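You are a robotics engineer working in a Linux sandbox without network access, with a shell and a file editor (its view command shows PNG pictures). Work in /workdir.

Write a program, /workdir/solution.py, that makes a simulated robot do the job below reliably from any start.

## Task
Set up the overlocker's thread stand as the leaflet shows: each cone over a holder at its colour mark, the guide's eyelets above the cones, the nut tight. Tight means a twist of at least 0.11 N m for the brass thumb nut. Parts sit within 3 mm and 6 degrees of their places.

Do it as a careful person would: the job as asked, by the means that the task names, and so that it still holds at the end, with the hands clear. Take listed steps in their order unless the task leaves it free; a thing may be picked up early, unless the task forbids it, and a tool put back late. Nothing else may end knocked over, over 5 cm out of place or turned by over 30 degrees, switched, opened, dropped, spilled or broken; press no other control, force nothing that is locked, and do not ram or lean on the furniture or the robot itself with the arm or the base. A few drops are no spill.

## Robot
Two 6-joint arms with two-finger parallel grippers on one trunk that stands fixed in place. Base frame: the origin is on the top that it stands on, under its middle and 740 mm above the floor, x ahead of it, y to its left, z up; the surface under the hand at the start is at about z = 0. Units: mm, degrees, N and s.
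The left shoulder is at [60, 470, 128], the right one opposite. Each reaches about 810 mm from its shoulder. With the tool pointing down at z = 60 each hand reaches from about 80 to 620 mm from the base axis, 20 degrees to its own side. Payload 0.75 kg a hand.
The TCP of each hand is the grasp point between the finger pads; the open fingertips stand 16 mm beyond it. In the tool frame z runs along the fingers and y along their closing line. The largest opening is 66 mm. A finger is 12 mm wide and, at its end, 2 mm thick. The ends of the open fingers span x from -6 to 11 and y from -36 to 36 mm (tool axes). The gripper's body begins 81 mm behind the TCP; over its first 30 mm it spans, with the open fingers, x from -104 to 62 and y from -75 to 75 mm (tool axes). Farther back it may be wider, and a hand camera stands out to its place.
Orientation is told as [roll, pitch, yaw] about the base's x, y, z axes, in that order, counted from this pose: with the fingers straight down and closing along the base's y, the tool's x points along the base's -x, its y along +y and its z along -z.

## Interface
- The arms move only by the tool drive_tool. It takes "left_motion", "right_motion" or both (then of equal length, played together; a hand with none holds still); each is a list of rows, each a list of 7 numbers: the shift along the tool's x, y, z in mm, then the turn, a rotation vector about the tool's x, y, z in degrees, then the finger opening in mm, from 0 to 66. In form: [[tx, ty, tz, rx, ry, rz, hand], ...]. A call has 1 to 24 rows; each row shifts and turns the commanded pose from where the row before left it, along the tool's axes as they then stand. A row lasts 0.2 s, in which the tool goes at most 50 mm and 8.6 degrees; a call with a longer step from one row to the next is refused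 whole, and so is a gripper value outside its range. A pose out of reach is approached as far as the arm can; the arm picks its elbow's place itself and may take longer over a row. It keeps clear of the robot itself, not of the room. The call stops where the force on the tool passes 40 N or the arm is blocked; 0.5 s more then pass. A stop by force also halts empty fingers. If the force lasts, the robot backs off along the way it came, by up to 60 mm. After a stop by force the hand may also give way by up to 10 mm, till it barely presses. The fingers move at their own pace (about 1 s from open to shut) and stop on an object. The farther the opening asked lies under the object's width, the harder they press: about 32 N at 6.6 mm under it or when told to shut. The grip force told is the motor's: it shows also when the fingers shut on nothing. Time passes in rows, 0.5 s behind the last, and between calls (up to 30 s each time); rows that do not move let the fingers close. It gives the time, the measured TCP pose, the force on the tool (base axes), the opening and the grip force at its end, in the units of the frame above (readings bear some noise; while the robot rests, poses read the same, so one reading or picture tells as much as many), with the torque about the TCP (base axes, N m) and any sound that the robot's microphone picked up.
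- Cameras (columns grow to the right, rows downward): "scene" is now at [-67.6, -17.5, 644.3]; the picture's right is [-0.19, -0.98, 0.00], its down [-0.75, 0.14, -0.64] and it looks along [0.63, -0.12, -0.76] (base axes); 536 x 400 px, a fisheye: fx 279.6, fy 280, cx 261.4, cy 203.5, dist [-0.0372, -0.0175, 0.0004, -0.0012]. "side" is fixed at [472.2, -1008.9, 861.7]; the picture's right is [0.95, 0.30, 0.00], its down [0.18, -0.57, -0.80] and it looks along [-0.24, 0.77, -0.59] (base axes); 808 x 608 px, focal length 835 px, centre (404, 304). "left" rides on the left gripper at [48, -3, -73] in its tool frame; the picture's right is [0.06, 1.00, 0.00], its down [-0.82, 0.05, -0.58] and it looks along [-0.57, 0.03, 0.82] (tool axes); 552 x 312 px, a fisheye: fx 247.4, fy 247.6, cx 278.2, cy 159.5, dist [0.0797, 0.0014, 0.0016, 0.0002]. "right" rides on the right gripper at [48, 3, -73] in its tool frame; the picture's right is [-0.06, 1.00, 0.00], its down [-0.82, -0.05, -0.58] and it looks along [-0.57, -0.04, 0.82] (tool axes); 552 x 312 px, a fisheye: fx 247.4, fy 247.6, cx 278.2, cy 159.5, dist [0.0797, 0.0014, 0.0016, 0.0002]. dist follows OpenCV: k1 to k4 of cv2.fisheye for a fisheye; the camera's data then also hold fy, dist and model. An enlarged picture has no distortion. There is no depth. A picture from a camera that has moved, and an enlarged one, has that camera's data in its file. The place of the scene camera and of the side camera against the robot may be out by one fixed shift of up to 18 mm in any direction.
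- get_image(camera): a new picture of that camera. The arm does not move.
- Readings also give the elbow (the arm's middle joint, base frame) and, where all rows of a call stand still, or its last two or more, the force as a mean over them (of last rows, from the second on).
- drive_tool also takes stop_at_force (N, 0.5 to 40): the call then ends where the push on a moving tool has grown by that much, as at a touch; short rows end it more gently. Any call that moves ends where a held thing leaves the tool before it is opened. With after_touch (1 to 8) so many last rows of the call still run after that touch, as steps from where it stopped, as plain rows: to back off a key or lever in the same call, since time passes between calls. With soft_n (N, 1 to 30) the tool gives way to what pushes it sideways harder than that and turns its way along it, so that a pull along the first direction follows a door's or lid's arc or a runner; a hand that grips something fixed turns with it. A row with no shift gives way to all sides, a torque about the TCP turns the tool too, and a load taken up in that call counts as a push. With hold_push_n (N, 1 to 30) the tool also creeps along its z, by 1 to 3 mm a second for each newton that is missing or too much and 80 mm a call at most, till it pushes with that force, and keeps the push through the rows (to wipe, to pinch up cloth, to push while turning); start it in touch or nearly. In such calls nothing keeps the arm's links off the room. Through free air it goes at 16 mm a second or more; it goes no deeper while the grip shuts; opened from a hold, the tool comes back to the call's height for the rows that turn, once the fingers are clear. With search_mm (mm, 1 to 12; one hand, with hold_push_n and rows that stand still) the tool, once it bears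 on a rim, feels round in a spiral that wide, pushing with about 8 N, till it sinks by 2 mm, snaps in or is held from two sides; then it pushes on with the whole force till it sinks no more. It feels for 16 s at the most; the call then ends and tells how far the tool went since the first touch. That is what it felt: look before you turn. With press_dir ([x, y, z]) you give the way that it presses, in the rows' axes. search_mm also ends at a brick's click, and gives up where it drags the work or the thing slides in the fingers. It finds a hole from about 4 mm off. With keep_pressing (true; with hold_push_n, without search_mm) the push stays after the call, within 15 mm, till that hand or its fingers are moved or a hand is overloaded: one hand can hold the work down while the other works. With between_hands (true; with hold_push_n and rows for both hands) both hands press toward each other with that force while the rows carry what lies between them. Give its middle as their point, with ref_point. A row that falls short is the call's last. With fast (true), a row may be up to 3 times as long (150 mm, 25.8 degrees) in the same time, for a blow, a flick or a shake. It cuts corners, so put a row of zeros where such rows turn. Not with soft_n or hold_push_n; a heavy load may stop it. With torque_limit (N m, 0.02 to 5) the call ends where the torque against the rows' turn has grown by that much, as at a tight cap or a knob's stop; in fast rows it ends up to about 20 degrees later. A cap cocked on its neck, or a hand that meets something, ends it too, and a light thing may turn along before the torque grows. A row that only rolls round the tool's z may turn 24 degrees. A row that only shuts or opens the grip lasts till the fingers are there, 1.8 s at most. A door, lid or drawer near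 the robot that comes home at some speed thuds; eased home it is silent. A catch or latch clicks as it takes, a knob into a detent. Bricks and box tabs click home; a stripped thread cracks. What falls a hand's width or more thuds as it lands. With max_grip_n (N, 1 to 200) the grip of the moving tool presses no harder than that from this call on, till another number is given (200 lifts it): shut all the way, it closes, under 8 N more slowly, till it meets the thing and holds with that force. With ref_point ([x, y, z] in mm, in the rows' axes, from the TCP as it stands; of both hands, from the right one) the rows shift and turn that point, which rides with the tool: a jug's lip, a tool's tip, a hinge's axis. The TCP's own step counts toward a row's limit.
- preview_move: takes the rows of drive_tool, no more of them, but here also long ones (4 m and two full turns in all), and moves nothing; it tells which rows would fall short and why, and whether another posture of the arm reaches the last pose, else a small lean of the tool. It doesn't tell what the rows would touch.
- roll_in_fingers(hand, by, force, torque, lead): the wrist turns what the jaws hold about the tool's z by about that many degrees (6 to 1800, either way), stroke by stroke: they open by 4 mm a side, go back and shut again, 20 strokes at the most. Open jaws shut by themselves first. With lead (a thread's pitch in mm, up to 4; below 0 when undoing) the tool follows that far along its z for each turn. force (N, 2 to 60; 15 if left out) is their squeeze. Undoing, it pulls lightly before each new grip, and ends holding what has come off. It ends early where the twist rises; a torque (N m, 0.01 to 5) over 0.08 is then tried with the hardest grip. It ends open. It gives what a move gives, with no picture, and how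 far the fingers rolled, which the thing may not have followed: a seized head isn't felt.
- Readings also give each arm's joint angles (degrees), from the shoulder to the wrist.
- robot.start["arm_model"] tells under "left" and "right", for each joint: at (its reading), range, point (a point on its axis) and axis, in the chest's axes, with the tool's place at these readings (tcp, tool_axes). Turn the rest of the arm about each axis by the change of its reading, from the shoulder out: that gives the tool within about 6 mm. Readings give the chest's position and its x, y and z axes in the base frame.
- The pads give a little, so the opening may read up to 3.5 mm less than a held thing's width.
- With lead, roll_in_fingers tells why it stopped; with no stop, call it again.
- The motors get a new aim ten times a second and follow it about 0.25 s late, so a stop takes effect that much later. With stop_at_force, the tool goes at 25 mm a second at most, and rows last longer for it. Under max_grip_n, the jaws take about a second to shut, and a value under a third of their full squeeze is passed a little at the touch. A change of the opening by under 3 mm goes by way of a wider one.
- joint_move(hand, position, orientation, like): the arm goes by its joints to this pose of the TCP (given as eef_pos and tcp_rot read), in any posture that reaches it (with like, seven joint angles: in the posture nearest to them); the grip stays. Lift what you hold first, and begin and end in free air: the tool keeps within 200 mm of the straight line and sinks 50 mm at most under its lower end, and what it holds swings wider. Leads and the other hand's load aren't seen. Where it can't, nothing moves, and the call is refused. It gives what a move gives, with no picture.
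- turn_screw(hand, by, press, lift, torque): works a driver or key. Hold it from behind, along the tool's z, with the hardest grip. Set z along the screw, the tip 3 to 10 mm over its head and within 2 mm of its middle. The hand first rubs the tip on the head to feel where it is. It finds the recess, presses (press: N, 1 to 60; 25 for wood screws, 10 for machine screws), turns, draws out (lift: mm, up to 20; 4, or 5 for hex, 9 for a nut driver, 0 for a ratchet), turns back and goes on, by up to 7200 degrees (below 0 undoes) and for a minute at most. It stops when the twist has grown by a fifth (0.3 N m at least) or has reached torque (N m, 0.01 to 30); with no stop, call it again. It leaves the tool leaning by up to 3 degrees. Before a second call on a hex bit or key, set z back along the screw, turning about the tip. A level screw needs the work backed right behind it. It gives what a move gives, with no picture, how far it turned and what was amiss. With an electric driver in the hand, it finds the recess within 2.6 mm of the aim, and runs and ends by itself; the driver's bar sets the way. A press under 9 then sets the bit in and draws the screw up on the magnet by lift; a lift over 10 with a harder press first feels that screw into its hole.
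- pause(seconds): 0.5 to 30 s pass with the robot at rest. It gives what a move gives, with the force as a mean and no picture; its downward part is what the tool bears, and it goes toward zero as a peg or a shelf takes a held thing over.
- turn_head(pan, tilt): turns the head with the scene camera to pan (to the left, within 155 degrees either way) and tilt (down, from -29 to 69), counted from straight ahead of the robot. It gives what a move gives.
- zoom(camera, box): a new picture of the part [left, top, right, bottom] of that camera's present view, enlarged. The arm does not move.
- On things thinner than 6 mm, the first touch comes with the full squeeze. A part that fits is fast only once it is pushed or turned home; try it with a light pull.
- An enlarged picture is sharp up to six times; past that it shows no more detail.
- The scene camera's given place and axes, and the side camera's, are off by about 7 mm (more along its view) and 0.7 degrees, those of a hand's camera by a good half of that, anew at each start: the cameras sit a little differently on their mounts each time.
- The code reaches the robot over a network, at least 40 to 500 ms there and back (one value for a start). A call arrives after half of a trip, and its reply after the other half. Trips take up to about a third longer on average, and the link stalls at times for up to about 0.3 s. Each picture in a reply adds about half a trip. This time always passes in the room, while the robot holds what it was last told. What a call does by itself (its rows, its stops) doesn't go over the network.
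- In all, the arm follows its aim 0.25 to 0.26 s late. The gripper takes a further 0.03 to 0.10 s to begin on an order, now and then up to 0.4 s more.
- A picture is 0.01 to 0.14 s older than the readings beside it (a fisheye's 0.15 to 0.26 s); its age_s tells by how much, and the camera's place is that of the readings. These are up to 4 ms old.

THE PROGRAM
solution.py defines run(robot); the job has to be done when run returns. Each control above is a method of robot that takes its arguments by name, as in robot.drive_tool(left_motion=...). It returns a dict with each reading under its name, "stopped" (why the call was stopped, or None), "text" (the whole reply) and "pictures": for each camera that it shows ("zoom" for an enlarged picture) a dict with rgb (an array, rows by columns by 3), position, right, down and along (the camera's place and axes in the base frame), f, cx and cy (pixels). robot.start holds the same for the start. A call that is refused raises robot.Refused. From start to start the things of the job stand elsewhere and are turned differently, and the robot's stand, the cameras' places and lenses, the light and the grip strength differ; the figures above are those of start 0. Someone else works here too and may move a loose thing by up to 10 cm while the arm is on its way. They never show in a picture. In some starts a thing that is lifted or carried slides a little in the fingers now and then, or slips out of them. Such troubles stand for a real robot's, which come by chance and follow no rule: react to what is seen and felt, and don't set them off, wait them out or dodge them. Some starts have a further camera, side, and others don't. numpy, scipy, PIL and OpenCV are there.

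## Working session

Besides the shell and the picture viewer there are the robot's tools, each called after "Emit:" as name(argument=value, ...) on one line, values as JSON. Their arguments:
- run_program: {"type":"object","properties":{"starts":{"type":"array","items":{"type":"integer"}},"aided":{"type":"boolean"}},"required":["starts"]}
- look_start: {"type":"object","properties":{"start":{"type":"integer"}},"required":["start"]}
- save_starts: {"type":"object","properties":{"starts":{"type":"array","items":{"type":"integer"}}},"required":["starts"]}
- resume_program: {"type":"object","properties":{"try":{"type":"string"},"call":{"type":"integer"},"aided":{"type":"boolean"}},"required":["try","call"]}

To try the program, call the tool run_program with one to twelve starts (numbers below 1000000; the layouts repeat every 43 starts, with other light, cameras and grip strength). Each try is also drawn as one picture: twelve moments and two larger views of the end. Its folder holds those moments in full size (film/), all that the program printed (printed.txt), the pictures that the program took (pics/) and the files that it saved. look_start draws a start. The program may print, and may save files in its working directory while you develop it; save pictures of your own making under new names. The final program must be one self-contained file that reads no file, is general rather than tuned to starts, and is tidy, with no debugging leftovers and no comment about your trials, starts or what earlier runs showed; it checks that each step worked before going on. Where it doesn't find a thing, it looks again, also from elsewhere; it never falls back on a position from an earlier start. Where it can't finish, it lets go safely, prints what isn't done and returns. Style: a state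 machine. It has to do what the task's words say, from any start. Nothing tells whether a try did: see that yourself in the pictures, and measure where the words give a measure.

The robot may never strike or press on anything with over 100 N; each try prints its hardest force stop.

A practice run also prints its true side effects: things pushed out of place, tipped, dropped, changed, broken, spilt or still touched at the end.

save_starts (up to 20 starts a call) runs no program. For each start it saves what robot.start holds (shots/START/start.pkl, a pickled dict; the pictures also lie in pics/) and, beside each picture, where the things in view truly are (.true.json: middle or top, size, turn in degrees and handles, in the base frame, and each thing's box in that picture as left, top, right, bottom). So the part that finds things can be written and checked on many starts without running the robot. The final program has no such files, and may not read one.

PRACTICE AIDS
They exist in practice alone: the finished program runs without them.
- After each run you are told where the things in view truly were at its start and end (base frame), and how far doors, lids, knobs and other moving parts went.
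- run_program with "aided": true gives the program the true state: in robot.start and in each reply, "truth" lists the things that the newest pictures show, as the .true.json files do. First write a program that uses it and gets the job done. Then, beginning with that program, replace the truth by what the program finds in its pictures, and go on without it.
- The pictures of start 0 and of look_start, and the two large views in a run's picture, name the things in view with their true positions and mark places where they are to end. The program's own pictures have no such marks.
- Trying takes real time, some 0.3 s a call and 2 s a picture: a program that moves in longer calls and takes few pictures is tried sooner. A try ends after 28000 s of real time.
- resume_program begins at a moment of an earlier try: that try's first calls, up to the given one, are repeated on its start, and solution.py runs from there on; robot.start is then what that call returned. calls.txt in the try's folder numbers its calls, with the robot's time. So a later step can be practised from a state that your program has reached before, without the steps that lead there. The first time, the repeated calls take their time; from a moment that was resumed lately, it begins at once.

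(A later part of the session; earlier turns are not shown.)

```bash
cd /workdir && cat src/c_parts.py src/d_chain.py
```

```text
# --------------------------------------------------------------------------------- the parts
# The stand's frame lies on the table under the socket, x away from the robot and y to its left.
# A part's frame lies under its middle and is turned like the stand's once the part is in place.

PLATE_TOP, SOCKET_TOP, PIN_TOP = 16.0, 38.0, 76.0
PIN_X, MARK_X, PIN_YS = -60.0, -98.0, (117.0, 39.0, -39.0, -117.0)
RACK_TOP, RACK_FLOOR, RACK_HOLE_Y = 22.0, 4.0, 35.0
LOWER_SHOULDER, LOWER_TOP = 90.0, 110.0
UPPER_SHOULDER, UPPER_TENON, UPPER_TOP = 70.0, 83.0, 99.0
GUIDE_TOP, NUT_TOP, HOLDER_TOP, CONE_TOP = 14.0, 12.0, 40.0, 110.0


def plate_shape():
    shape = Shape(2.5)
    shape.box((-42.6, 0, PLATE_TOP / 2), (124.5, 329.3, PLATE_TOP), 3, BRIGHT)
    for y in PIN_YS:
        shape.rectangle((MARK_X, y, PLATE_TOP + 0.3), (9, 40), DARK)
        shape.lathe([(3, PLATE_TOP), (3, PIN_TOP - 2), (2.1, PIN_TOP)], (PIN_X, y), DARK, weight=0.5)
    for y in (150, -150):
        shape.circle(vec(7, y, PLATE_TOP + 0.3), 3.7, DARK)
    shape.box((0, 0, (SOCKET_TOP + PLATE_TOP) / 2), (26, 31.7, SOCKET_TOP - PLATE_TOP), 2,
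              weight=0.3, foot=False)
    shape.rectangle((0, 0, SOCKET_TOP), (12.7, 18.7), DARK)
    return shape


def rack_shape():
    shape = Shape(2)
    shape.box((0, 0, RACK_TOP / 2), (50, 130, RACK_TOP), 2, crease=True)
    return shape


def leaflet_shape():
    """The leaflet's board on its easel; the frame lies at the middle of its lower edge."""
    shape, face = Shape(5), unit(vec(-265, 0, 148))
    corners = [(0, 210.5, 1), (0, -210.5, 1), (148, -210.5, 265), (148, 210.5, 265)]
    for a, b, out in zip(corners, np.roll(corners, -1, 0), (-UP, -Y_AXIS, UP, Y_AXIS)):
        shape.line(a, b, face, face + 1e-3 * out, 0, BRIGHT)
    shape.hull(corners + [(190, 210.5, 0), (190, -210.5, 0)])
    return shape


def holder_shape():
    shape = Shape(1.5)
    shape.lathe([(23, 0), (23, 14), (18, HOLDER_TOP)], creases={2: BRIGHT})
    shape.circle(vec(0, 0, HOLDER_TOP), 3.5, DARK)
    return shape


def cone_shape():
    shape = Shape(2)
    shape.lathe([(29.2, 0), (28.3, 6.3)])
    shape.lathe([(29.25, 6.3), (21, 97.8)], creases={1: EITHER})
    shape.lathe([(13, 97.8), (11, CONE_TOP)], creases={1: BRIGHT})
    shape.circle(vec(0, 0, CONE_TOP), 7.9, DARK)
    return shape


def lower_shape():
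    shape = Shape(1)
    shape.box((0, 0, LOWER_SHOULDER / 2), (12, 18, LOWER_SHOULDER), crease=True)
    shape.box((0, 0, (LOWER_SHOULDER + LOWER_TOP - 1) / 2), (6, 12, LOWER_TOP - 1 - LOWER_SHOULDER),
              crease=True, foot=False)
    shape.rectangle((0, 0, LOWER_TOP), (4, 10), EITHER)
    return shape


def upper_shape():
    shape = Shape(1)
    shape.box((0, 0, UPPER_SHOULDER / 2), (12, 18, UPPER_SHOULDER), 0.8, crease=True)
    shape.box((0, 0, (UPPER_SHOULDER + UPPER_TENON) / 2), (6, 12, UPPER_TENON - UPPER_SHOULDER),
              crease=True, foot=False)
    shape.lathe([(2.5, UPPER_TENON), (2.5, UPPER_TOP - 1), (1.8, UPPER_TOP)])
    return shape


def guide_shape():
    shape = Shape(2)
    shape.box((0, 0, GUIDE_TOP / 2), (16, 260, GUIDE_TOP), 2)
    shape.rectangle((0, 0, GUIDE_TOP), (6.7, 12.7), DARK)
    for y in PIN_YS:
        shape.lathe([(7, 3), (7, 9)], (PIN_X, y), creases={1: EITHER})
        shape.circle(vec(PIN_X, y, 9), 2.8, EITHER)
        shape.box((-30.5, y, 5.3), (44, 5, 4.7))
    return shape


def nut_shape():
    shape = Shape(1)
    shape.lathe([(11.8, 0), (11.8, NUT_TOP - 1), (11, NUT_TOP)], creases={2: EITHER})
    shape.circle(vec(0, 0, NUT_TOP), 2.75, DARK)
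    return shape


def finger_outline(opening):
    """The edges of the fingertips that the hand's own camera sees, in the tool's frame."""
    shape, face = Shape(1.5), unit(vec(48, 0, -80))
    for side in (1, -1):
        for a, b, out in (((7.13, -0.08, 15.96), (-1.5, -0.08, 15.99), (0, -1, 0)),
                          ((-2.0, 0.08, 15.49), (-16.54, 4.12, -25), (-1, -1, 0)),
                          ((7.83, 3.71, 15.66), (13.24, 14.09, -10), (1, 0, 1))):
            a, b = (vec(x, side * (opening / 2 + y), z) for x, y, z in (a, b))
            shape.line(a, b, face, face + 1e-3 * vec(*out) * (1, side, 1), 0, DARK)
    return shape


def finger_solids(opening):
    """What the fingers hide from the hand's own camera."""
    shape = Shape()
    tip = [(x, y, 16) for x in (-2, 8) for y in (0, 3.7)]
    tip += [(-16.5, 4.1, -25), (13.3, 14.1, -10), (13, 3, -10)]
    tip += [(x, y, -60) for x in (-28, 23) for y in (7, 34)]
    for side in (1, -1):
        for corners in (tip, itertools.product((-20, 19), (6, 50), (-24, -70))):
            shape.hull([(x, side * (opening / 2 + y), z) for x, y, z in corners])
    return shape


# Colours against the plate's white: brightness, red over green and green over blue, as logarithms,
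# and how far each may stray.
TINTS = {"white": ((0.0, 0.0, 0.0), (0.25, 0.08, 0.09)),
         "table": ((-0.5, 0.26, 0.33), (0.35, 0.07, 0.11)),
         "beech": ((-0.3, 0.2, 0.34), (0.1, 0.04, 0.08)),
         "grey": ((-0.5, 0.0, -0.03), (0.25, 0.08, 0.12)),
         "brass": ((-0.35, 0.17, 0.75), (0.4, 0.07, 0.22)),
         "yellow": ((-0.25, 0.21, 1.3), (0.4, 0.12, 0.45)),
         "teal": ((-0.5, -0.75, -0.06), (0.4, 0.3, 0.15)),
         "black": ((-1.5, 0.03, -0.02), (0.45, 0.12, 0.14)),
         "red": ((-0.45, 0.95, 0.1), (0.4, 0.3, 0.16))}
THREADS = ("yellow", "teal", "black", "red")


def likeness(colours, white, tint):
    """How much colours are like a tint, from 0 to 1."""
    ratio = np.log((colours + 12) / (white + 12))
    features = np.stack([ratio.max(-1), ratio[..., 0] - ratio[..., 1],
                         ratio[..., 1] - ratio[..., 2]], -1)
    middle, spread = TINTS[tint]
    return np.exp(-0.5 * np.sum(((features - middle) / spread) ** 2, -1))


class Kind:
    """A sort of thing: its shape, and points of it or beside it with the tint they show."""

    def __init__(self, name, shape, tints, size, period):
        self.name, self.shape, self.size = name, shape, size
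        self.period = period        # the turn after which it looks the same; 0 for a round thing
        self.tints = {tint: np.array(points, float) for tint, points in tints.items()}


def along_y(ys, x, z):
    return [(x, y, z) for y in ys]


def cone_kind(tint):
    body = [(-10, y, z) for y in (-12, 0, 12) for z in (25, 50, 75)]
    return Kind(tint + " cone", cone_shape(), {
        tint: body, "not " + tint: along_y((-38, 38), 0, 45) + [(-11, 0, 106), (-42, 0, 0)]}, 66, 0)


PLATE = Kind("plate", plate_shape(), {
    "white": [(x, y, 16) for x in (-85, -35, 8) for y in (-155, -80, 25, 80, 155)],
    "table": [(x, y, 0) for x in (-117, 48) for y in (-140, 0, 140)] + along_y((-185, 185), -42, 0)},
    180, 360)
LEAFLET = Kind("leaflet", leaflet_shape(), {
    "white": [(0.56 * z, y, z) for y in (-203, 203) for z in (20, 90, 160, 240)]
    + along_y((-150, -50, 50, 150), 4, 7),
    "table": along_y((-180, -60, 60, 180), -10, 0),
    "not white": [(0.56 * z, y, z) for y in (-232, 232) for z in (160, 240)]}, 250, 360)
LOWER = Kind("lower mast", lower_shape(), {"grey": [(0, 0, 100)]}, 65, 180)
UPPER = Kind("upper mast", upper_shape(), {"black": [(0, 0, z) for z in (30, 45, 60)]}, 60, 180)
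RACK = Kind("rack", rack_shape().add(UPPER.shape, (0, -RACK_HOLE_Y, RACK_FLOOR))
            .add(LOWER.shape, (0, RACK_HOLE_Y, RACK_FLOOR)), {
    "beech": [(x, y, RACK_TOP) for x in (-18, 18) for y in (-55, -10, 10, 55)],
    "not beech": along_y((-40, 0, 40), -36, 0) + along_y((-80, 80), 0, 0),
    "black": [(0, -RACK_HOLE_Y, z) for z in (35, 50, 65)]}, 95, 360)
HOLDER = Kind("holder", holder_shape(), {
    "white": [(0, -11, 40), (0, 11, 40), (11, 0, 40), (-11, 0, 40), (-19, 0, 25)],
    "not white": [(0, -32, 20), (0, 32, 20), (34, 0, 40), (-34, 0, 0)]}, 36, 0)
CONES = {tint: cone_kind(tint) for tint in THREADS}
GUIDE = Kind("guide", guide_shape(), {
    "grey": along_y((-120, -85, -50, -18, 18, 50, 85, 120), 0, 11),
    "table": along_y((-80, 0, 80), -26, 0) + along_y((-146, 146), 0, 7)}, 145, 360)
NUT = Kind("nut", nut_shape(), {
    "brass": [(*(6.5 * level(a))[:2], NUT_TOP) for a in range(0, 360, 60)],
    "not brass": [(*(21 * level(a))[:2], 6) for a in range(0, 360, 60)]}, 22, 0)


# ---------------------------------------------------------------------------------- the arms

JOINTS = [0, 1, 3, 4, 5, 6]     # the third of the seven readings is no joint


class Chain:
    """The kinematics of one arm."""

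    def __init__(self, model, chest):
        self.zero = np.array(model["at"], float)[JOINTS]
        self.limits = np.array(model["range"], float)[JOINTS]
        self.points = apply(chest, np.array(model["point"])[JOINTS])
        self.axes = unit(np.array(model["axis"])[JOINTS] @ chest[:3, :3].T)
        axes = Rotation.from_matrix(np.array(model["tool_axes"]).T).as_matrix()
        self.tool = chest @ pose(model["tcp"], axes)
        self.shoulder, elbow, wrist = self.points[[1, 2, 4]]
        self.stretch = norm(elbow - self.shoulder) + norm(wrist - elbow)
        self.wrist = apply(inv(self.tool), wrist)
        self.skew = np.array([np.cross(np.eye(3), axis) for axis in self.axes])

    def frames(self, q):
        """The tool's pose, and a point on each joint's axis and that axis."""
        angles = np.radians(q - self.zero)[:, None, None]
        turns = np.eye(3) + np.sin(angles) * self.skew + (1 - np.cos(angles)) * self.skew @ self.skew
        rotation, shift, points, axes = np.eye(3), np.zeros(3), [], []
        for turn, point, axis in zip(turns, self.points, self.axes):
            points.append(rotation @ point + shift)
            axes.append(rotation @ axis)
            rotation = rotation @ turn
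            shift = points[-1] - rotation @ point
        return pose(shift, rotation) @ self.tool, np.array(points), np.array(axes)

    def forward(self, q):
        return self.frames(q)[0]

    def jacobian(self, q):
        """The tool's pose, and its shift (mm) and turn (degrees) for a degree of each joint."""
        tool, points, axes = self.frames(q)
        return tool, np.c_[np.radians(np.cross(axes, tool[:3, 3] - points)), axes].T

    def slack(self, tool):
        """How far the arm is from its full stretch with the tool at this pose."""
        return self.stretch - norm(apply(tool, self.wrist) - self.shoulder)

    def inverse(self, target, seed):
        """The joint angles near seed that give a tool pose, or None."""
        q = np.array(seed, float)
        for _ in range(60 if self.slack(target) > 0 else 0):
            tool, jacobian = self.jacobian(q)
            miss = np.r_[target[:3, 3] - tool[:3, 3], rotvec(target[:3, :3] @ tool[:3, :3].T)]
            if np.abs(miss).max() < 2e-3:
                return q
            step = np.linalg.solve(jacobian.T @ jacobian + 1e-5 * np.eye(6), jacobian.T @ miss)
            q += step * min(1.0, 20 / np.abs(step).max())
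            q[2] = max(q[2], -10.5)
        return None


def read_tool(reply, hand):
    turn = Rotation.from_euler("xyz", reply[hand + "_tcp_rot"], degrees=True).as_matrix()
    return pose(reply[hand + "_eef_pos"], turn @ TOOL_DOWN)
```

```bash
cd /workdir && cat src/e_arm.py src/f_head.py
```

```text
class Trouble(Exception):
    """A step did not work out; the state that meets it tries again or gives up."""


OPEN = 66.0
ROW_MM, ROW_DEGREES, CALL_ROWS = 32.0, 7.0, 24


class Arm:
    """One arm with its camera. It takes true poses in the table's frame.

    The joints' zero points, the camera's mount and the arm's foot are calibrated against what
    the camera sees of the fingers and of the stand."""

    def __init__(self, robot, hand):
        self.robot, self.hand = robot, hand
        start = robot.start
        self.chain = Chain(start["arm_model"][hand], pose(start["chest position"]))
        self.read(start)
        self.lens = View(start["pictures"][hand])
        self.told_mount = inv(read_tool(start, hand)) @ self.lens.pose
        self.mount, self.offsets, self.foot = self.told_mount, np.zeros(6), np.zeros(3)
        self.finger_fits, self.sightings = [], []
        self.aim, self.aim_opening = self.q - self.sag(self.q), OPEN

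    def read(self, reply):
        told = np.array(reply[self.hand + "_joint angles"], float)[JOINTS]
        q = self.chain.inverse(read_tool(reply, self.hand), told)
        self.q = told if q is None else q
        self.opening = reply[self.hand + "_opening"]
        self.force = vec(*reply[self.hand + "_ft_force"])
        self.torque = vec(*reply[self.hand + "_torque"])
        self.reply = reply
        return reply

    def tool_at(self, q):
        return shifted(self.chain.forward(q + self.offsets), self.foot)

    @property
    def tool(self):
        return self.tool_at(self.q)

    def calibrate(self):
        """Fits the joints' zero points, the camera's mount and the foot to all that was seen."""
        def whitener(information, floor):
            spread = 0.5 * np.linalg.inv(information) + np.diag(np.square(floor))
            return np.linalg.cholesky(np.linalg.inv(spread)).T

        floor = vec(0.4, 0.4, 0.4, 0.08, 0.08, 0.08)
        fingers = [(inv(f.pose), whitener(f.information, 0.3 * floor)) for f in self.finger_fits]
        stands = [(q, seen, stand, whitener(information, floor * (0.2 if q is self.sightings[-1][0] else 1)))
                  for q, seen, stand, information in self.sightings]

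        def misses(x):
            self.offsets, self.mount, self.foot = x[:6], self.told_mount @ twist(x[6:12]), x[12:]
            rows = [x / np.r_[np.full(6, 3.0), 6, 6, 6, 0.6, 0.6, 0.6, 12, 12, 1.5]]
            rows += [weigh @ untwist(seen @ inv(self.mount)) for seen, weigh in fingers]
            rows += [weigh @ untwist(seen @ inv(self.tool_at(q) @ self.mount) @ stand)
                     for q, seen, stand, weigh in stands]
            return np.concatenate(rows)

        x = np.r_[self.offsets, untwist(inv(self.told_mount) @ self.mount), self.foot]
        for _ in range(3):
            miss = misses(x)
            slope = np.array([misses(x + 0.01 * step) - miss for step in np.eye(len(x))]).T / 0.01
            weight = np.ones(len(miss))
            for _ in range(4):
                step = np.linalg.lstsq(slope * weight[:, None], -miss * weight, rcond=None)[0]
                weight = (1 + ((miss + slope @ step) / 3) ** 2) ** -0.5
            x = x + step
            if np.abs(step).max() < 0.3:
                break
        self.misses = misses(x)

    def solve(self, tool, seed=None):
        """The joint readings that put the tool at a true pose, or None."""
        if seed is None:
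            bearing = heading(tool[:3, 3] - self.chain.shoulder)
            seed = vec(-bearing, 10, 70, 0, 80, wrap(heading(-tool[:3, 0]) - bearing))
        q = self.chain.inverse(shifted(tool, -self.foot), seed + self.offsets)
        return None if q is None else q - self.offsets

    def slack(self, tool):
        """How far the arm is from its full stretch with the tool at a true pose."""
        return self.chain.slack(shifted(tool, -self.foot))

    def drawn_in(self, tool, distance):
        """The pose moved toward the shoulder by this much, or as much more as brings it in reach."""
        inward = unit((self.chain.shoulder - tool[:3, 3]) * (1, 1, 0))
        distance = min(distance, max(0, norm((self.chain.shoulder - tool[:3, 3])[:2]) - 230))
        while self.slack(shifted(tool, inward * distance)) < 4 and distance < 300:
            distance += 5
        return shifted(tool, inward * distance)

    def band(self, q):
        """Middle and half width of the range in which friction holds each joint off its aim."""
        reach = norm((self.chain.forward(q)[:3, 3] - self.chain.shoulder)[:2])
        share = np.clip((reach - 250) / 350, 0, 1)
        return (vec(0, 0.6 + 0.55 * share, 0.43, 0, 0, 0),
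                vec(0.12, 0.55 + 0.3 * share, 0.4, 0.06, 0.15, 0.06))

    def sag(self, q):
        return self.band(q)[0]

    def drive(self, aims, opening=None, **options):
        """Plays one row for each set of aimed joint angles."""
        self.aim_opening = self.aim_opening if opening is None else opening
        for first in range(0, len(aims), CALL_ROWS):
            poses = [self.chain.forward(q) for q in [self.aim, *aims[first:first + CALL_ROWS]]]
            rows = [[*untwist(inv(a) @ b).tolist(), float(self.aim_opening)]
                    for a, b in zip(poses, poses[1:])]
            reply = self.read(self.robot.drive_tool(**{self.hand + "_motion": rows}, **options))
            self.aim = aims[first + len(rows) - 1]
            if reply["stopped"]:
                self.aim = self.q - self.sag(self.q)
                return reply["stopped"]
        return None

    def aims_for(self, path):
        """Aims that lead the tool through true poses, each joint's friction allowed for."""
        aims, q, lag = [], self.q, self.q - self.aim
        for tool in path:
            ahead = self.solve(tool, q)
            if ahead is None:
                raise Trouble(f"the {self.hand} arm cannot reach {tool[:3, 3].round()}")
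            middle, half = self.band(ahead)
            lag = np.clip(lag - 12 * (ahead - q), middle - half, middle + half)
            aims.append(ahead - lag)
            q = ahead
        return aims

    def paced(self, aims):
        """The same aims, with more between those that lie too far apart for one row."""
        out, ahead = [self.aim], list(aims)
        while ahead:
            step = untwist(inv(self.chain.forward(out[-1])) @ self.chain.forward(ahead[0]))
            if norm(step[:3]) > 48 or norm(step[3:]) > 8.3:
                ahead.insert(0, (out[-1] + ahead[0]) / 2)
            else:
                out.append(ahead.pop(0))
        return out[1:]

    def follow(self, path, opening=None, rest=1, **options):
        aims = self.paced(self.aims_for(path))
        return self.drive(aims + aims[-1:] * rest, opening, **options)

    def between(self, a, b, share):
        """A pose on the way from a to b that swings round the shoulder."""
        ends = []
        for tool in (a, b):
            out = tool[:3, 3] - self.chain.shoulder
            own = rot(-UP * heading(out)) @ tool[:3, :3]
            yaw = heading(np.cross(own[:, 1], UP))
            ends.append(np.r_[norm(out[:2]), heading(out), tool[2, 3], yaw,
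                              rotvec(rot(-UP * yaw) @ own @ TOOL_DOWN)])
        radius, bearing, height, yaw, *lean = ends[0] + share * (ends[1] - ends[0])
        place = self.chain.shoulder * (1, 1, 0) + radius * level(bearing) + height * UP
        return pose(place, rot(UP * (bearing + yaw)) @ rot(lean) @ TOOL_DOWN)

    def route(self, corners, pace=1.0):
        """Poses, one a row, through the corners; it starts and ends gently."""
        path = []
        for a, b in zip(corners, corners[1:]):
            middle = self.between(a, b, 0.5)
            steps = [untwist(inv(p) @ q) for p, q in ((a, middle), (middle, b))]
            rows = sum(max(norm(s[:3]) / ROW_MM, norm(s[3:]) / ROW_DEGREES) for s in steps) / pace
            if rows < 1e-3:
                continue
            speeds = np.minimum(1, 0.34 * (1 + np.arange(math.ceil(rows) + 2)))
            speeds = np.minimum(speeds, speeds[::-1])
            path += [self.between(a, b, share) for share in np.cumsum(speeds) / speeds.sum()]
        return path

    def move(self, *corners, opening=None, pace=1.0, **options):
        return self.follow(self.route([self.tool, *corners], pace), opening, **options)

    def sync(self, tool):
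        """A short move by the joints, after which the aim is known again."""
        self.aim = self.aims_for([tool])[0]
        told = self.chain.forward(self.aim)
        angles = Rotation.from_matrix(told[:3, :3] @ TOOL_DOWN).as_euler("xyz", degrees=True)
        self.read(self.robot.joint_move(hand=self.hand, position=told[:3, 3].tolist(),
                                        orientation=angles.tolist()))

    def parking(self):
        bearing = math.copysign(12, self.chain.shoulder[1])
        place = self.chain.shoulder * (1, 1, 0) + 240 * level(bearing) + 250 * UP
        return pose(place, tool_rotation(bearing))


# --------------------------------------------------------------------------- the head camera

TABLE_X, TABLE_Y = (-70, 700), (-660, 660)


def zoom_on(robot, camera, lens, points, least):
    """An enlarged picture of some points in the camera's frame."""
    pixels = np.clip(lens.project(points), 0, lens.size)
    low, high = pixels.min(0), pixels.max(0)
    half = np.clip((high - low).max(), least, lens.size[1]) / 2
    middle = np.clip((low + high) / 2, half, lens.size - half)
    box = [int(v) for v in (*(middle - half), *(middle + half))]
    return View(robot.zoom(camera=camera, box=box)["pictures"]["zoom"])


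def ball(where, radius):
    return where + radius * np.r_[np.eye(3), -np.eye(3)]


class Head:
    """Finds things on the table: by their colours first, then by their edges in a closer view."""

    def __init__(self, robot):
        self.robot = robot
        self.correction = np.eye(4)     # from the camera's told pose to its true one
        self.white = None

    def look(self, pan=0, tilt=56):
        self.robot.turn_head(pan=pan, tilt=tilt)
        self.take(View(self.robot.get_image(camera="scene")["pictures"]["scene"]))

    def take(self, view):
        self.view, self.maps = view, {}
        self.soft = cv2.GaussianBlur(view.rgb, (0, 0), 0.6)

    @property
    def camera(self):
        return self.view.pose @ self.correction

    def colours(self, points):
        pixels = self.view.project(apply(inv(self.camera), points))
        return View.sample(self.soft, pixels[None])[0]

    def tint_map(self, tint):
        if tint.startswith("not "):
            return 1 - self.tint_map(tint[4:])
        if tint not in self.maps:
            self.maps[tint] = likeness(self.soft, self.white, tint).astype(np.float32)
        return self.maps[tint]

    def scores(self, kind, places, yaws):
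        """How well the picture's colours agree with the thing standing at each place."""
        back, score = inv(self.camera), np.ones(len(places))
        cos, sin = np.cos(np.radians(yaws))[:, None], np.sin(np.radians(yaws))[:, None]
        for tint, (x, y, z) in ((tint, points.T) for tint, points in kind.tints.items()):
            hopeful = np.flatnonzero(score > 0.12)
            for i in np.array_split(hopeful, 1 + len(hopeful) // 30000) if len(hopeful) else ():
                points = np.stack([cos[i] * x - sin[i] * y, sin[i] * x + cos[i] * y, 0 * cos[i] + z], -1)
                pixels = self.view.project(apply(back, points + places[i, None]))
                score[i] *= View.sample(self.tint_map(tint), pixels).mean(1)
        return score

    def proposals(self, kind, free, count):
        """The likeliest poses of a thing on the free part of the table."""
        step = 3 if kind.size < 30 else 5 if kind.size < 100 else 7
        places = np.mgrid[slice(*TABLE_X, step), slice(*TABLE_Y, step), 0:1].reshape(3, -1).T * 1.0
        tint, points = next(iter(kind.tints.items()))
        pixels = self.view.project(apply(inv(self.camera), places + points.mean(0) * (kind.period > 0, 1, 1)))
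        nearby = cv2.dilate(self.tint_map(tint), np.ones((5, 5), np.uint8))
        likely = np.concatenate([View.sample(nearby, part[None])[0] for part in np.array_split(pixels, 6)])
        places = places[free(places) & (likely > 0.25)]
        if not len(places):
            return []
        sight = places - self.camera[:3, 3]
        turns = [np.degrees(np.arctan2(sight[:, 1], sight[:, 0]))]
        if kind.period:
            span = 24 if kind in (PLATE, LEAFLET) else kind.period / 2
            turns = [np.full(len(places), a) for a in np.arange(-span, span, 4 if kind.size > 100 else 10)]
        scores = np.array([self.scores(kind, places, yaws) for yaws in turns])
        yaws, scores = np.array(turns)[scores.argmax(0), np.arange(len(places))], scores.max(0)
        found = []
        while len(found) < count and scores.max() > 0.1:
            best = scores.argmax()
            found.append(upright(*places[best], yaws[best]))
            scores[np.linalg.norm(places - places[best], axis=1) < 0.7 * kind.size] = 0
        return found

    def examine(self, kind, guess, covers=(), sigma=(15, 15, 1, 0.2, 0.2, 8)):
        """Fits a thing's edges near a guess, in an enlarged picture."""
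        back = inv(self.camera)
        corners = kind.shape.edges(apply(inv(guess), self.camera[:3, 3]))[:, :3]
        seen = np.concatenate([apply(back @ guess, corners + d) for d in ball(np.zeros(3), 20)])
        views = [zoom_on(self.robot, "scene", self.view, seen, 80)]
        covers = [(shape, back @ at) for shape, at in covers]
        fits = []
        for turn in (0, 180) if kind is GUIDE else (0,):
            middle = back @ guess @ upright(0, 0, 0, turn)
            near = middle @ twists(sliding(15, 1.5, 6 * bool(kind.period), 1.5))
            fits += [fit(kind.shape, views, middle, sigma, covers, start=start)
                     for start in search(kind.shape, views, near, covers, blur=2, keep=2)]
        return max(fits, key=lambda f: f.support, default=Fit(back @ guess, 0, 0, 9.9, None))

    def find_plate(self):
        """The stand's pose, or None. The plate also gives the white and the camera's true tilt."""
        table = self.colours(np.mgrid[100:450:10, -300:300:10, 0:1].reshape(3, -1).T)
        self.white = np.median(table[table.sum(1) > np.percentile(table.sum(1), 90)], 0)
        for guess in self.proposals(PLATE, lambda places: places[:, 0] > 80, 3):
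            seen = self.examine(PLATE, guess, sigma=(20, 20, 12, 1, 1, 8))
            if seen.support > 0.7:
                rough = self.camera @ seen.pose
                stand = upright(*rough[:2, 3], 0, yaw_of(rough))
                self.correction = inv(self.view.pose) @ stand @ inv(seen.pose)
                self.white = np.median(self.colours(apply(stand, PLATE.tints["white"])), 0)
                self.maps = {}
                return stand
        return None

    def find(self, kind, count, free, covers):
        """The poses of up to so many things of a kind that stand on the table."""
        found = []
        for guess in self.proposals(kind, free, count + 4):
            seen = self.examine(kind, guess, covers)
            where = self.camera @ seen.pose
            self.log.append((kind.name, where[:2, 3].round(), round(seen.support, 2)))
            if seen.support > 0.6 and all(norm((where - other)[:2, 3]) > 20 for other in found):
                found.append(upright(*where[:2, 3], 0, yaw_of(where)))
            if len(found) == count:
                break
        return found

    def marks(self, stand):
        """The colour of the mark at each pin, from the robot's left to its right."""
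        seen = [np.median(self.colours(apply(stand, along_y((y - 10, y, y + 10), MARK_X, PLATE_TOP))), 0)
                for y in PIN_YS]
        return max(itertools.permutations(THREADS),
                   key=lambda order: sum(np.log(likeness(colour, self.white, tint) + 1e-12)
                                         for colour, tint in zip(seen, order)))
```

```bash
cd /workdir && cat src/g_hand.py src/h_plan.py x/common.py x/ins1.py
```

```text
# -------------------------------------------------------------------------- the hand cameras

class Sight:
    """Enlarged pictures from a hand's camera while the arm rests."""

    def __init__(self, arm, *targets, least=110):
        """Each target is a set of points in the table's frame that one picture is to show."""
        self.arm, before = arm, arm.q
        back = inv(arm.tool @ arm.mount)
        self.views = [zoom_on(arm.robot, arm.hand, arm.lens, apply(back, points), least)
                      for points in targets]
        arm.read(arm.robot.pause(seconds=0.5))
        self.q, self.opening = (before + arm.q) / 2, arm.opening
        self.fingers = finger_solids(self.opening)

    @property
    def tool(self):
        return self.arm.tool_at(self.q)

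    @property
    def camera(self):
        return self.tool @ self.arm.mount

    def covers(self, things):
        back = inv(self.camera)
        return [(self.fingers, inv(self.arm.mount))] + [(shape, back @ at) for shape, at in things]

    def find(self, shape, guess, sigma, offsets, things=(), blur=2.0, keep=3):
        """Fits a shape near a guess, setting out from the best of some offsets in its own frame."""
        covers, middle = self.covers(things), inv(self.camera) @ guess
        starts = search(shape, self.views, middle @ twists(offsets), covers, blur, keep)
        fits = [fit(shape, self.views, middle, sigma, covers, start=start) for start in starts]
        best = max(fits, key=lambda f: f.support, default=Fit(middle, 0, 0, 9.9, None))
        best.pose = self.camera @ best.pose
        return best

    def fix_fingers(self):
        """Calibrates the camera's mount on the fingertips."""
        shape, guess = finger_outline(self.opening), inv(self.arm.told_mount)
        spans = [(2, 1)] * 3 if self.arm.finger_fits else [(11, 1), (11, 1), (10, 2)]
        near = inv(self.arm.mount) @ twists(grid(*spans))
        fits = [fit(shape, self.views, guess, (5, 5, 5, 0.4, 0.4, 0.4), start=start)
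                for start in search(shape, self.views, near, blur=2, keep=8, apart=2)]
        best = max(fits, key=lambda f: f.support)
        self.seen = best
        if best.support > 0.85:
            self.arm.finger_fits.append(best)
            self.arm.calibrate()
        return best.support > 0.85

    def fix_stand(self, stand, things=()):
        """Calibrates the arm on the plate, so that it is truest where it stands now."""
        shape, guess, covers = PLATE.shape, inv(self.camera) @ stand, self.covers(things)
        span = (9, 3.5, 2)[min(len(self.arm.sightings), 2)]
        near = twists(np.pad(grid((span, 0.7), (span, 0.7), (span // 3 * 2, 3)), ((0, 0), (3, 0)))) @ guess
        sigma = (30, 30, 30, 6, 6, 6) if len(self.arm.sightings) < 3 else (4, 4, 4, 1, 1, 1)
        fits = [fit(shape, self.views, guess, sigma, covers, (10, 6, 4, 2.5, 2), start)
                for start in search(shape, self.views, near, covers, blur=2.5, keep=4, apart=4)]
        best = max(fits, key=lambda f: f.support * math.sqrt(f.count), default=None)
        self.seen = best
        if best is None or best.support < 0.68 or best.count < 60:
            return False
        self.arm.sightings.append((self.q, inv(best.pose), stand, best.information))
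        self.arm.calibrate()
        return True


# ---------------------------------------------------------------------------------- planning

PINCH = vec(3, 0, 10)       # the middle of the fingertips' pads in the tool's frame


def lattice(xs, ys, zs, radius):
    return [(x, y, z, radius) for x in xs for y in ys for z in zs]


HAND_BODY = np.array(
    lattice((-14, 0, 14), np.linspace(-72, 72, 11), (-90,), 10)
    + lattice((-28, 28), np.linspace(-28, 28, 5), (-90,), 10)
    + lattice((53,), (0,), (-78,), 14) + lattice((-55, -72, -88), (-12, 12), (-100, -130), 17)
    + lattice((0,), (0,), (-120, -150, -180, -205), 38), float)
FINGER = np.array(
    lattice((-2, 7), (2,), (13,), 3) + lattice((-3, 7), (5,), (3,), 5)
    + lattice((-4, 6), (8,), (-10,), 8) + lattice((-6, 6), (13,), (-27,), 12)
    + lattice((-6, 6), (15,), (-47, -67), 14), float)
TIP_GRACE = 9.0     # the fingertips may come this much nearer to what lies under them


def hand_balls(opening):
    """Balls (x, y, z, radius) that fill the gripper, in the tool's frame."""
    finger = FINGER + (0, opening / 2, 0, 0)
    return np.r_[finger, finger * (1, -1, 1, 1), HAND_BODY]


def robot_shape(arms):
    """The head's pole and the arms' feet."""
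    shape = Shape()
    shape.lathe([(52, 0), (52, 90)], weight=0)
    shape.hull([c + 30 * level(a) for c in (vec(0, 0, 60), vec(-100, 0, 640)) for a in range(0, 360, 45)])
    for arm in arms:
        shape.lathe([(104, 0), (104, 15)], arm.chain.shoulder[:2], weight=0)
        shape.lathe([(68, 0), (68, 160)], arm.chain.shoulder[:2], weight=0)
    return shape


class Room:
    """What stands in the way: the table, and shapes at their poses."""

    def __init__(self, things):
        normals, offsets = [UP[None]], [np.zeros(1)]
        for shape, at in things:
            for n, d in shape.solids:
                normals.append(n @ at[:3, :3].T)
                offsets.append(d + normals[-1] @ at[:3, 3])
        self.firsts = np.cumsum([0] + [len(d) for d in offsets[:-1]])
        self.normals = np.concatenate(normals).astype(np.float32)
        self.offsets = np.concatenate(offsets).astype(np.float32)[:, None]

    def distance(self, points):
        heights = self.normals @ points.astype(np.float32).T - self.offsets
        return np.maximum.reduceat(heights, self.firsts).min(0)

    def clearance(self, tool, balls):
        points = apply(tool, balls[:, :3])
        points[:2 * len(FINGER), 2] += TIP_GRACE * (balls[:2 * len(FINGER), 2] > -20)
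        return float((self.distance(points) - balls[:, 3]).min())


def ease(arm, tools, room, balls):
    """How well an arm can take these tool poses: 1 with room to spare, under 0 not at all."""
    score = min(1.0, *(arm.slack(tool) / 20 for tool in tools))
    for tool in tools:
        if score <= 0:
            return score - 1
        score = min(score, room.clearance(tool, balls) / 12)
    for tool in (tools[0], tools[-1]):
        q = arm.solve(tool) if score > 0 else None
        if q is None:
            return -1.0
        limits = arm.chain.limits
        score = min(score, (q - limits[:, 0]).min() / 8, (limits[:, 1] - q).min() / 8, (q[4] - 8) / 12)
    return score


def gripping(part, point, turn, lean):
    """The tool's pose when it pinches a part at a point, heading so far off the part's x."""
    return part @ pose(point, tool_rotation(turn, lean)) @ pose(-PINCH)


def backed(tool, distance):
    return tool @ pose((0, 0, -distance))


def find_route(arm, goal, room, balls):
    """Corners of a low way to a pose that keeps the hand and its load clear of things."""
    start, best = arm.tool, (-math.inf, None)
    lowest = min(start[2, 3], goal[2, 3])
    for height, pull in itertools.product(lowest + np.arange(0, 260, 20), (0, 50, 110, 180)):
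        cost = 0.02 * (height - lowest) + 0.015 * pull
        if 24 - cost <= best[0]:
            continue
        for first, last in itertools.product((0, pull), repeat=2) if pull else [(0, 0)]:
            corners = [start]
            for end, inward in ((start, first), (goal, last)):
                corners.append(arm.drawn_in(shifted(end, UP * max(0, height - end[2, 3])), inward))
            corners.append(goal)
            path = arm.route(corners, pace=0.6)
            if min(arm.slack(tool) for tool in path) < min(3, arm.slack(start) - 1):
                continue
            # Near its two ends a way may be as tight as the ends themselves are.
            ends = [(end, max(0, 24 - room.clearance(end, balls))) for end in (start, goal)]
            score = 24 - cost
            for tool in path:
                grace = max(tight - 0.3 * norm((tool - end)[:3, 3]) for end, tight in ends)
                score = min(score, room.clearance(tool, balls) + max(grace, 0) - cost)
                if score <= best[0]:
                    break
            else:
                best = (score, corners[1:], cost)
    if best[1] is None or best[0] + best[2] < 6:
        raise Trouble(f"the {arm.hand} arm has no free way to {goal[:3, 3].round()}")
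    return best[1]


import pickle
np.set_printoptions(precision=2,suppress=True,linewidth=170)
def stand_points(stand):
    return apply(stand,[(x,y,z) for x in(-105,20) for y in(-165,165) for z in (0,60)])
def setup(robot,hands=('left','right')):
    arms={h:Arm(robot,h) for h in ('left','right')}
    for h,a in arms.items():
        a.sync(a.between(a.tool,a.parking(),.05)); a.move(a.parking())
    head=Head(robot); head.log=[]; head.look(); W=head.find_plate()
    def free(P):
        q=apply(inv(W),P); return ~((abs(q[:,0]+42.6)<66)&(abs(q[:,1])<168))&(np.hypot(P[:,0]-50,abs(P[:,1])-470)>105)&(np.hypot(P[:,0],P[:,1])>65)
    head.free=free
    for h in hands:
        a=arms[h]; c=apply(W,[-42,0,0]); b=heading(c-a.chain.shoulder)
        for k,(dy,lean,z) in enumerate([(0,0,190),(-45,12,170),(45,0,200),(0,25,170)]):
            p=c-(90+3*lean)*level(b+dy)+z*UP; o=(p-a.chain.shoulder)*(1,1,0); p-=unit(o)*max(0,norm(o)-500)
            a.move(pose(p,tool_rotation(b+dy,lean)),opening=66 if k%2==0 else 30)
            s=Sight(a,stand_points(W))
            if k<2: 
                sf=Sight(a,apply(a.tool,[(x,y*(a.opening/2+16),z) for x in(-15,15) for y in(1,-1) for z in(22,-10)])); ok=sf.fix_fingers(); print(h,'fing',ok,round(sf.seen.support,2),untwist(inv(a.told_mount)@inv(sf.seen.pose)))
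            before=s.camera; ok=s.fix_stand(W); print(h,'stand',ok,round(s.seen.support,2),s.seen.count,'moved',untwist(inv(before)@s.camera),a.offsets,a.foot)
        if h!=hands[-1]: a.move(a.parking(),opening=66)
    return arms,head,W
def run(robot):
    arms,head,W=setup(robot,('left',)); a=arms['left']; L=[]
    a.move(a.parking(),opening=66); head.look()
    rack=head.find(RACK,1,head.free,[])[0]; hold=head.find(HOLDER,4,head.free,[]); nut=head.find(NUT,1,head.free,[])[0]; guide=head.find(GUIDE,1,head.free,[])[0]
    placed=[]
    jobs=[(HOLDER,hold[i],W@pose([-60,PIN_YS[i],16]),76,vec(0,0,14),None,0,66) for i in range(2)]
    jobs+=[(LOWER,rack@pose([0,35,4]),W@pose([0,0,16]),38,vec(0,0,75),-90,15,36),(UPPER,rack@pose([0,-35,4]),W@pose([0,0,106]),126,vec(0,0,50),-90,15,36),
           (GUIDE,guide,W@pose([0,0,176]),205,vec(0,0,9.5),-90,20,40),(NUT,nut,W@pose([0,0,190]),205,vec(0,0,9.5),None,0,50)]
    for kind,P,S,entry,gp,yaw,lean,op in jobs:
        print('=====',kind.name)
        turn=lambda P:heading(P[:3,3]-a.chain.shoulder)-yaw_of(P) if yaw is None else yaw
        G=gripping(P,gp,turn(P),lean); top=a.drawn_in(pose(G[:3,3]*(1,1,0)+250*UP,G[:3,:3]),0)
        a.move(a.drawn_in(shifted(a.tool,UP*(250-a.tool[2,3])),0),top,backed(G,55),opening=66)
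        s=Sight(a,ball(apply(P,.8*gp),min(kind.size,70)+10))
        f=s.find(kind.shape,P,(8,8,3,.5,.5,2),sliding(9,1,3*(kind.period>0),1),[(rack_shape(),rack)]); print('loc',round(f.support,2),f.count,untwist(inv(P)@f.pose)); P=f.pose
        G=gripping(upright(*P[:3,3],yaw_of(P)),gp,turn(P),lean); a.move(backed(G,20),opening=op); a.move(G,pace=.3); print('  at',untwist(inv(G)@a.tool))
        held=inv(a.tool)@P; a.drive([a.aim],0); print('  grip',a.opening); G=a.tool; held[1,3]-=apply(held,gp)[1]
        a.move(shifted(G,30*UP),pace=.4)
        T=gripping(S,gp,turn(S),lean); S=upright(*S[:3,3],yaw_of(T@held)) if yaw is None else S
        def at(z): return pose([*S[:2,3],z],S[:3,:3])@inv(held)
        zt=max(at(entry+14)[2,3],200)
        a.move(a.drawn_in(shifted(a.tool,UP*(zt-a.tool[2,3])),0),a.drawn_in(shifted(at(entry),UP*(zt+10-at(entry)[2,3])),0)); a.move(at(entry+12),pace=.4)
        for attempt in range(4):
            s=Sight(a,stand_points(W),apply(a.tool@held,[p for z in(0,gp[2]+15) for p in ball(z*UP,34 if kind in(HOLDER,GUIDE) else 20)]))
            views=s.views; s.views=views[:1]; before=s.camera
            ok=s.fix_stand(W,placed+[(kind.shape,s.tool@held)]); print('  stand',ok,round(s.seen.support,2),s.seen.count,'moved',untwist(inv(before)@s.camera))
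            s.views=views[1:]; f=s.find(kind.shape,s.tool@held,(2,2,2,2,2,2),sliding(2,1)); print('  held',round(f.support,2),f.count,untwist(inv(s.tool@held)@f.pose),'sd',np.sqrt(np.diag(np.linalg.inv(f.information)))); held=inv(s.tool)@f.pose
            L.append(dict(n=kind.name,v=[v.__dict__ for v in views],held=inv(s.camera)@f.pose,W=inv(s.camera)@W,mount=a.mount,g=s.opening,placed=[(sh,inv(s.camera)@p) for sh,p in []]))
            def rep(t): print('   ',t,untwist(inv(S)@a.tool@held)+vec(0,0,S[2,3],0,0,0),'F',a.force,'e',a.q-a.aim,a.reply['stopped'] or '')
            a.move(at(entry+7),pace=.1); rep('+7')
            for k in range(4):
                a.follow([at(entry+4-k*.7)]); rep('fine')
                if norm((inv(S)@a.tool@held)[:2,3])<.4: break
            a.follow([at(z) for z in np.linspace(entry+1,entry-8,5)],rest=2); rep('-8')
            if (a.tool@held)[2,3]<entry-3 or kind is NUT: break
            a.move(at(entry+12),pace=.2)
        if kind is NUT: break
        if kind is GUIDE: a.move(at(186),pace=.1,rest=2); rep('tenon')
        a.move(at(S[2,3]+3),pace=.15); rep('seat+3')
        base=a.aim.copy(); dq=a.solve(at(S[2,3]),a.q)-a.solve(at(S[2,3]+3),a.q)
        for k in (2,4,7,10)[:2 if kind is HOLDER else 4]:
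            a.drive(list(np.linspace(a.aim,base+dq*k,4)[1:])+[base+dq*k]*2); rep(f'push {3*k-3}'); print('       ',a.reply['text'].split('\n')[0][:100] if 'ound' in a.reply['text'] else '',end='')
        a.drive(list(np.linspace(a.aim,a.q-a.sag(a.q),4)[1:])); rep('relax')
        a.drive([a.aim],min(66,a.opening+16)); a.move(backed(a.tool,55),pace=.5,opening=None); a.drive([a.aim],66)
        s=Sight(a,stand_points(W),ball(apply(S,gp),min(kind.size,70))); views=s.views; s.views=views[:1]; ok=s.fix_stand(W,placed+[(kind.shape,S)]); s.views=views
        f=s.find(kind.shape,S,(1,1,4,1.5,1.5,2),grid((3,1),(3,1),(4,1)),placed+[(PLATE.shape,W)]); print('  check',ok,round(f.support,2),f.count,untwist(inv(S)@f.pose)); placed.append((kind.shape,f.pose))
        pickle.dump(L,open('log.pkl','wb'))
    pickle.dump(L,open('log.pkl','wb'))
    pickle.dump(dict(W=W,held=held,cal=(a.offsets,a.mount,a.foot,a.aim)),open('state.pkl','wb'))
    for k in range(3):
        r=robot.roll_in_fingers(hand='left',by=720,force=12,lead=1.0,torque=.13); a.read(r); print(r['text'][:260].replace('\n',' | ')); rep('roll')
        if 'twist' in r['text']: break
    robot.zoom(camera='left',box=[200,60,360,220])
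```

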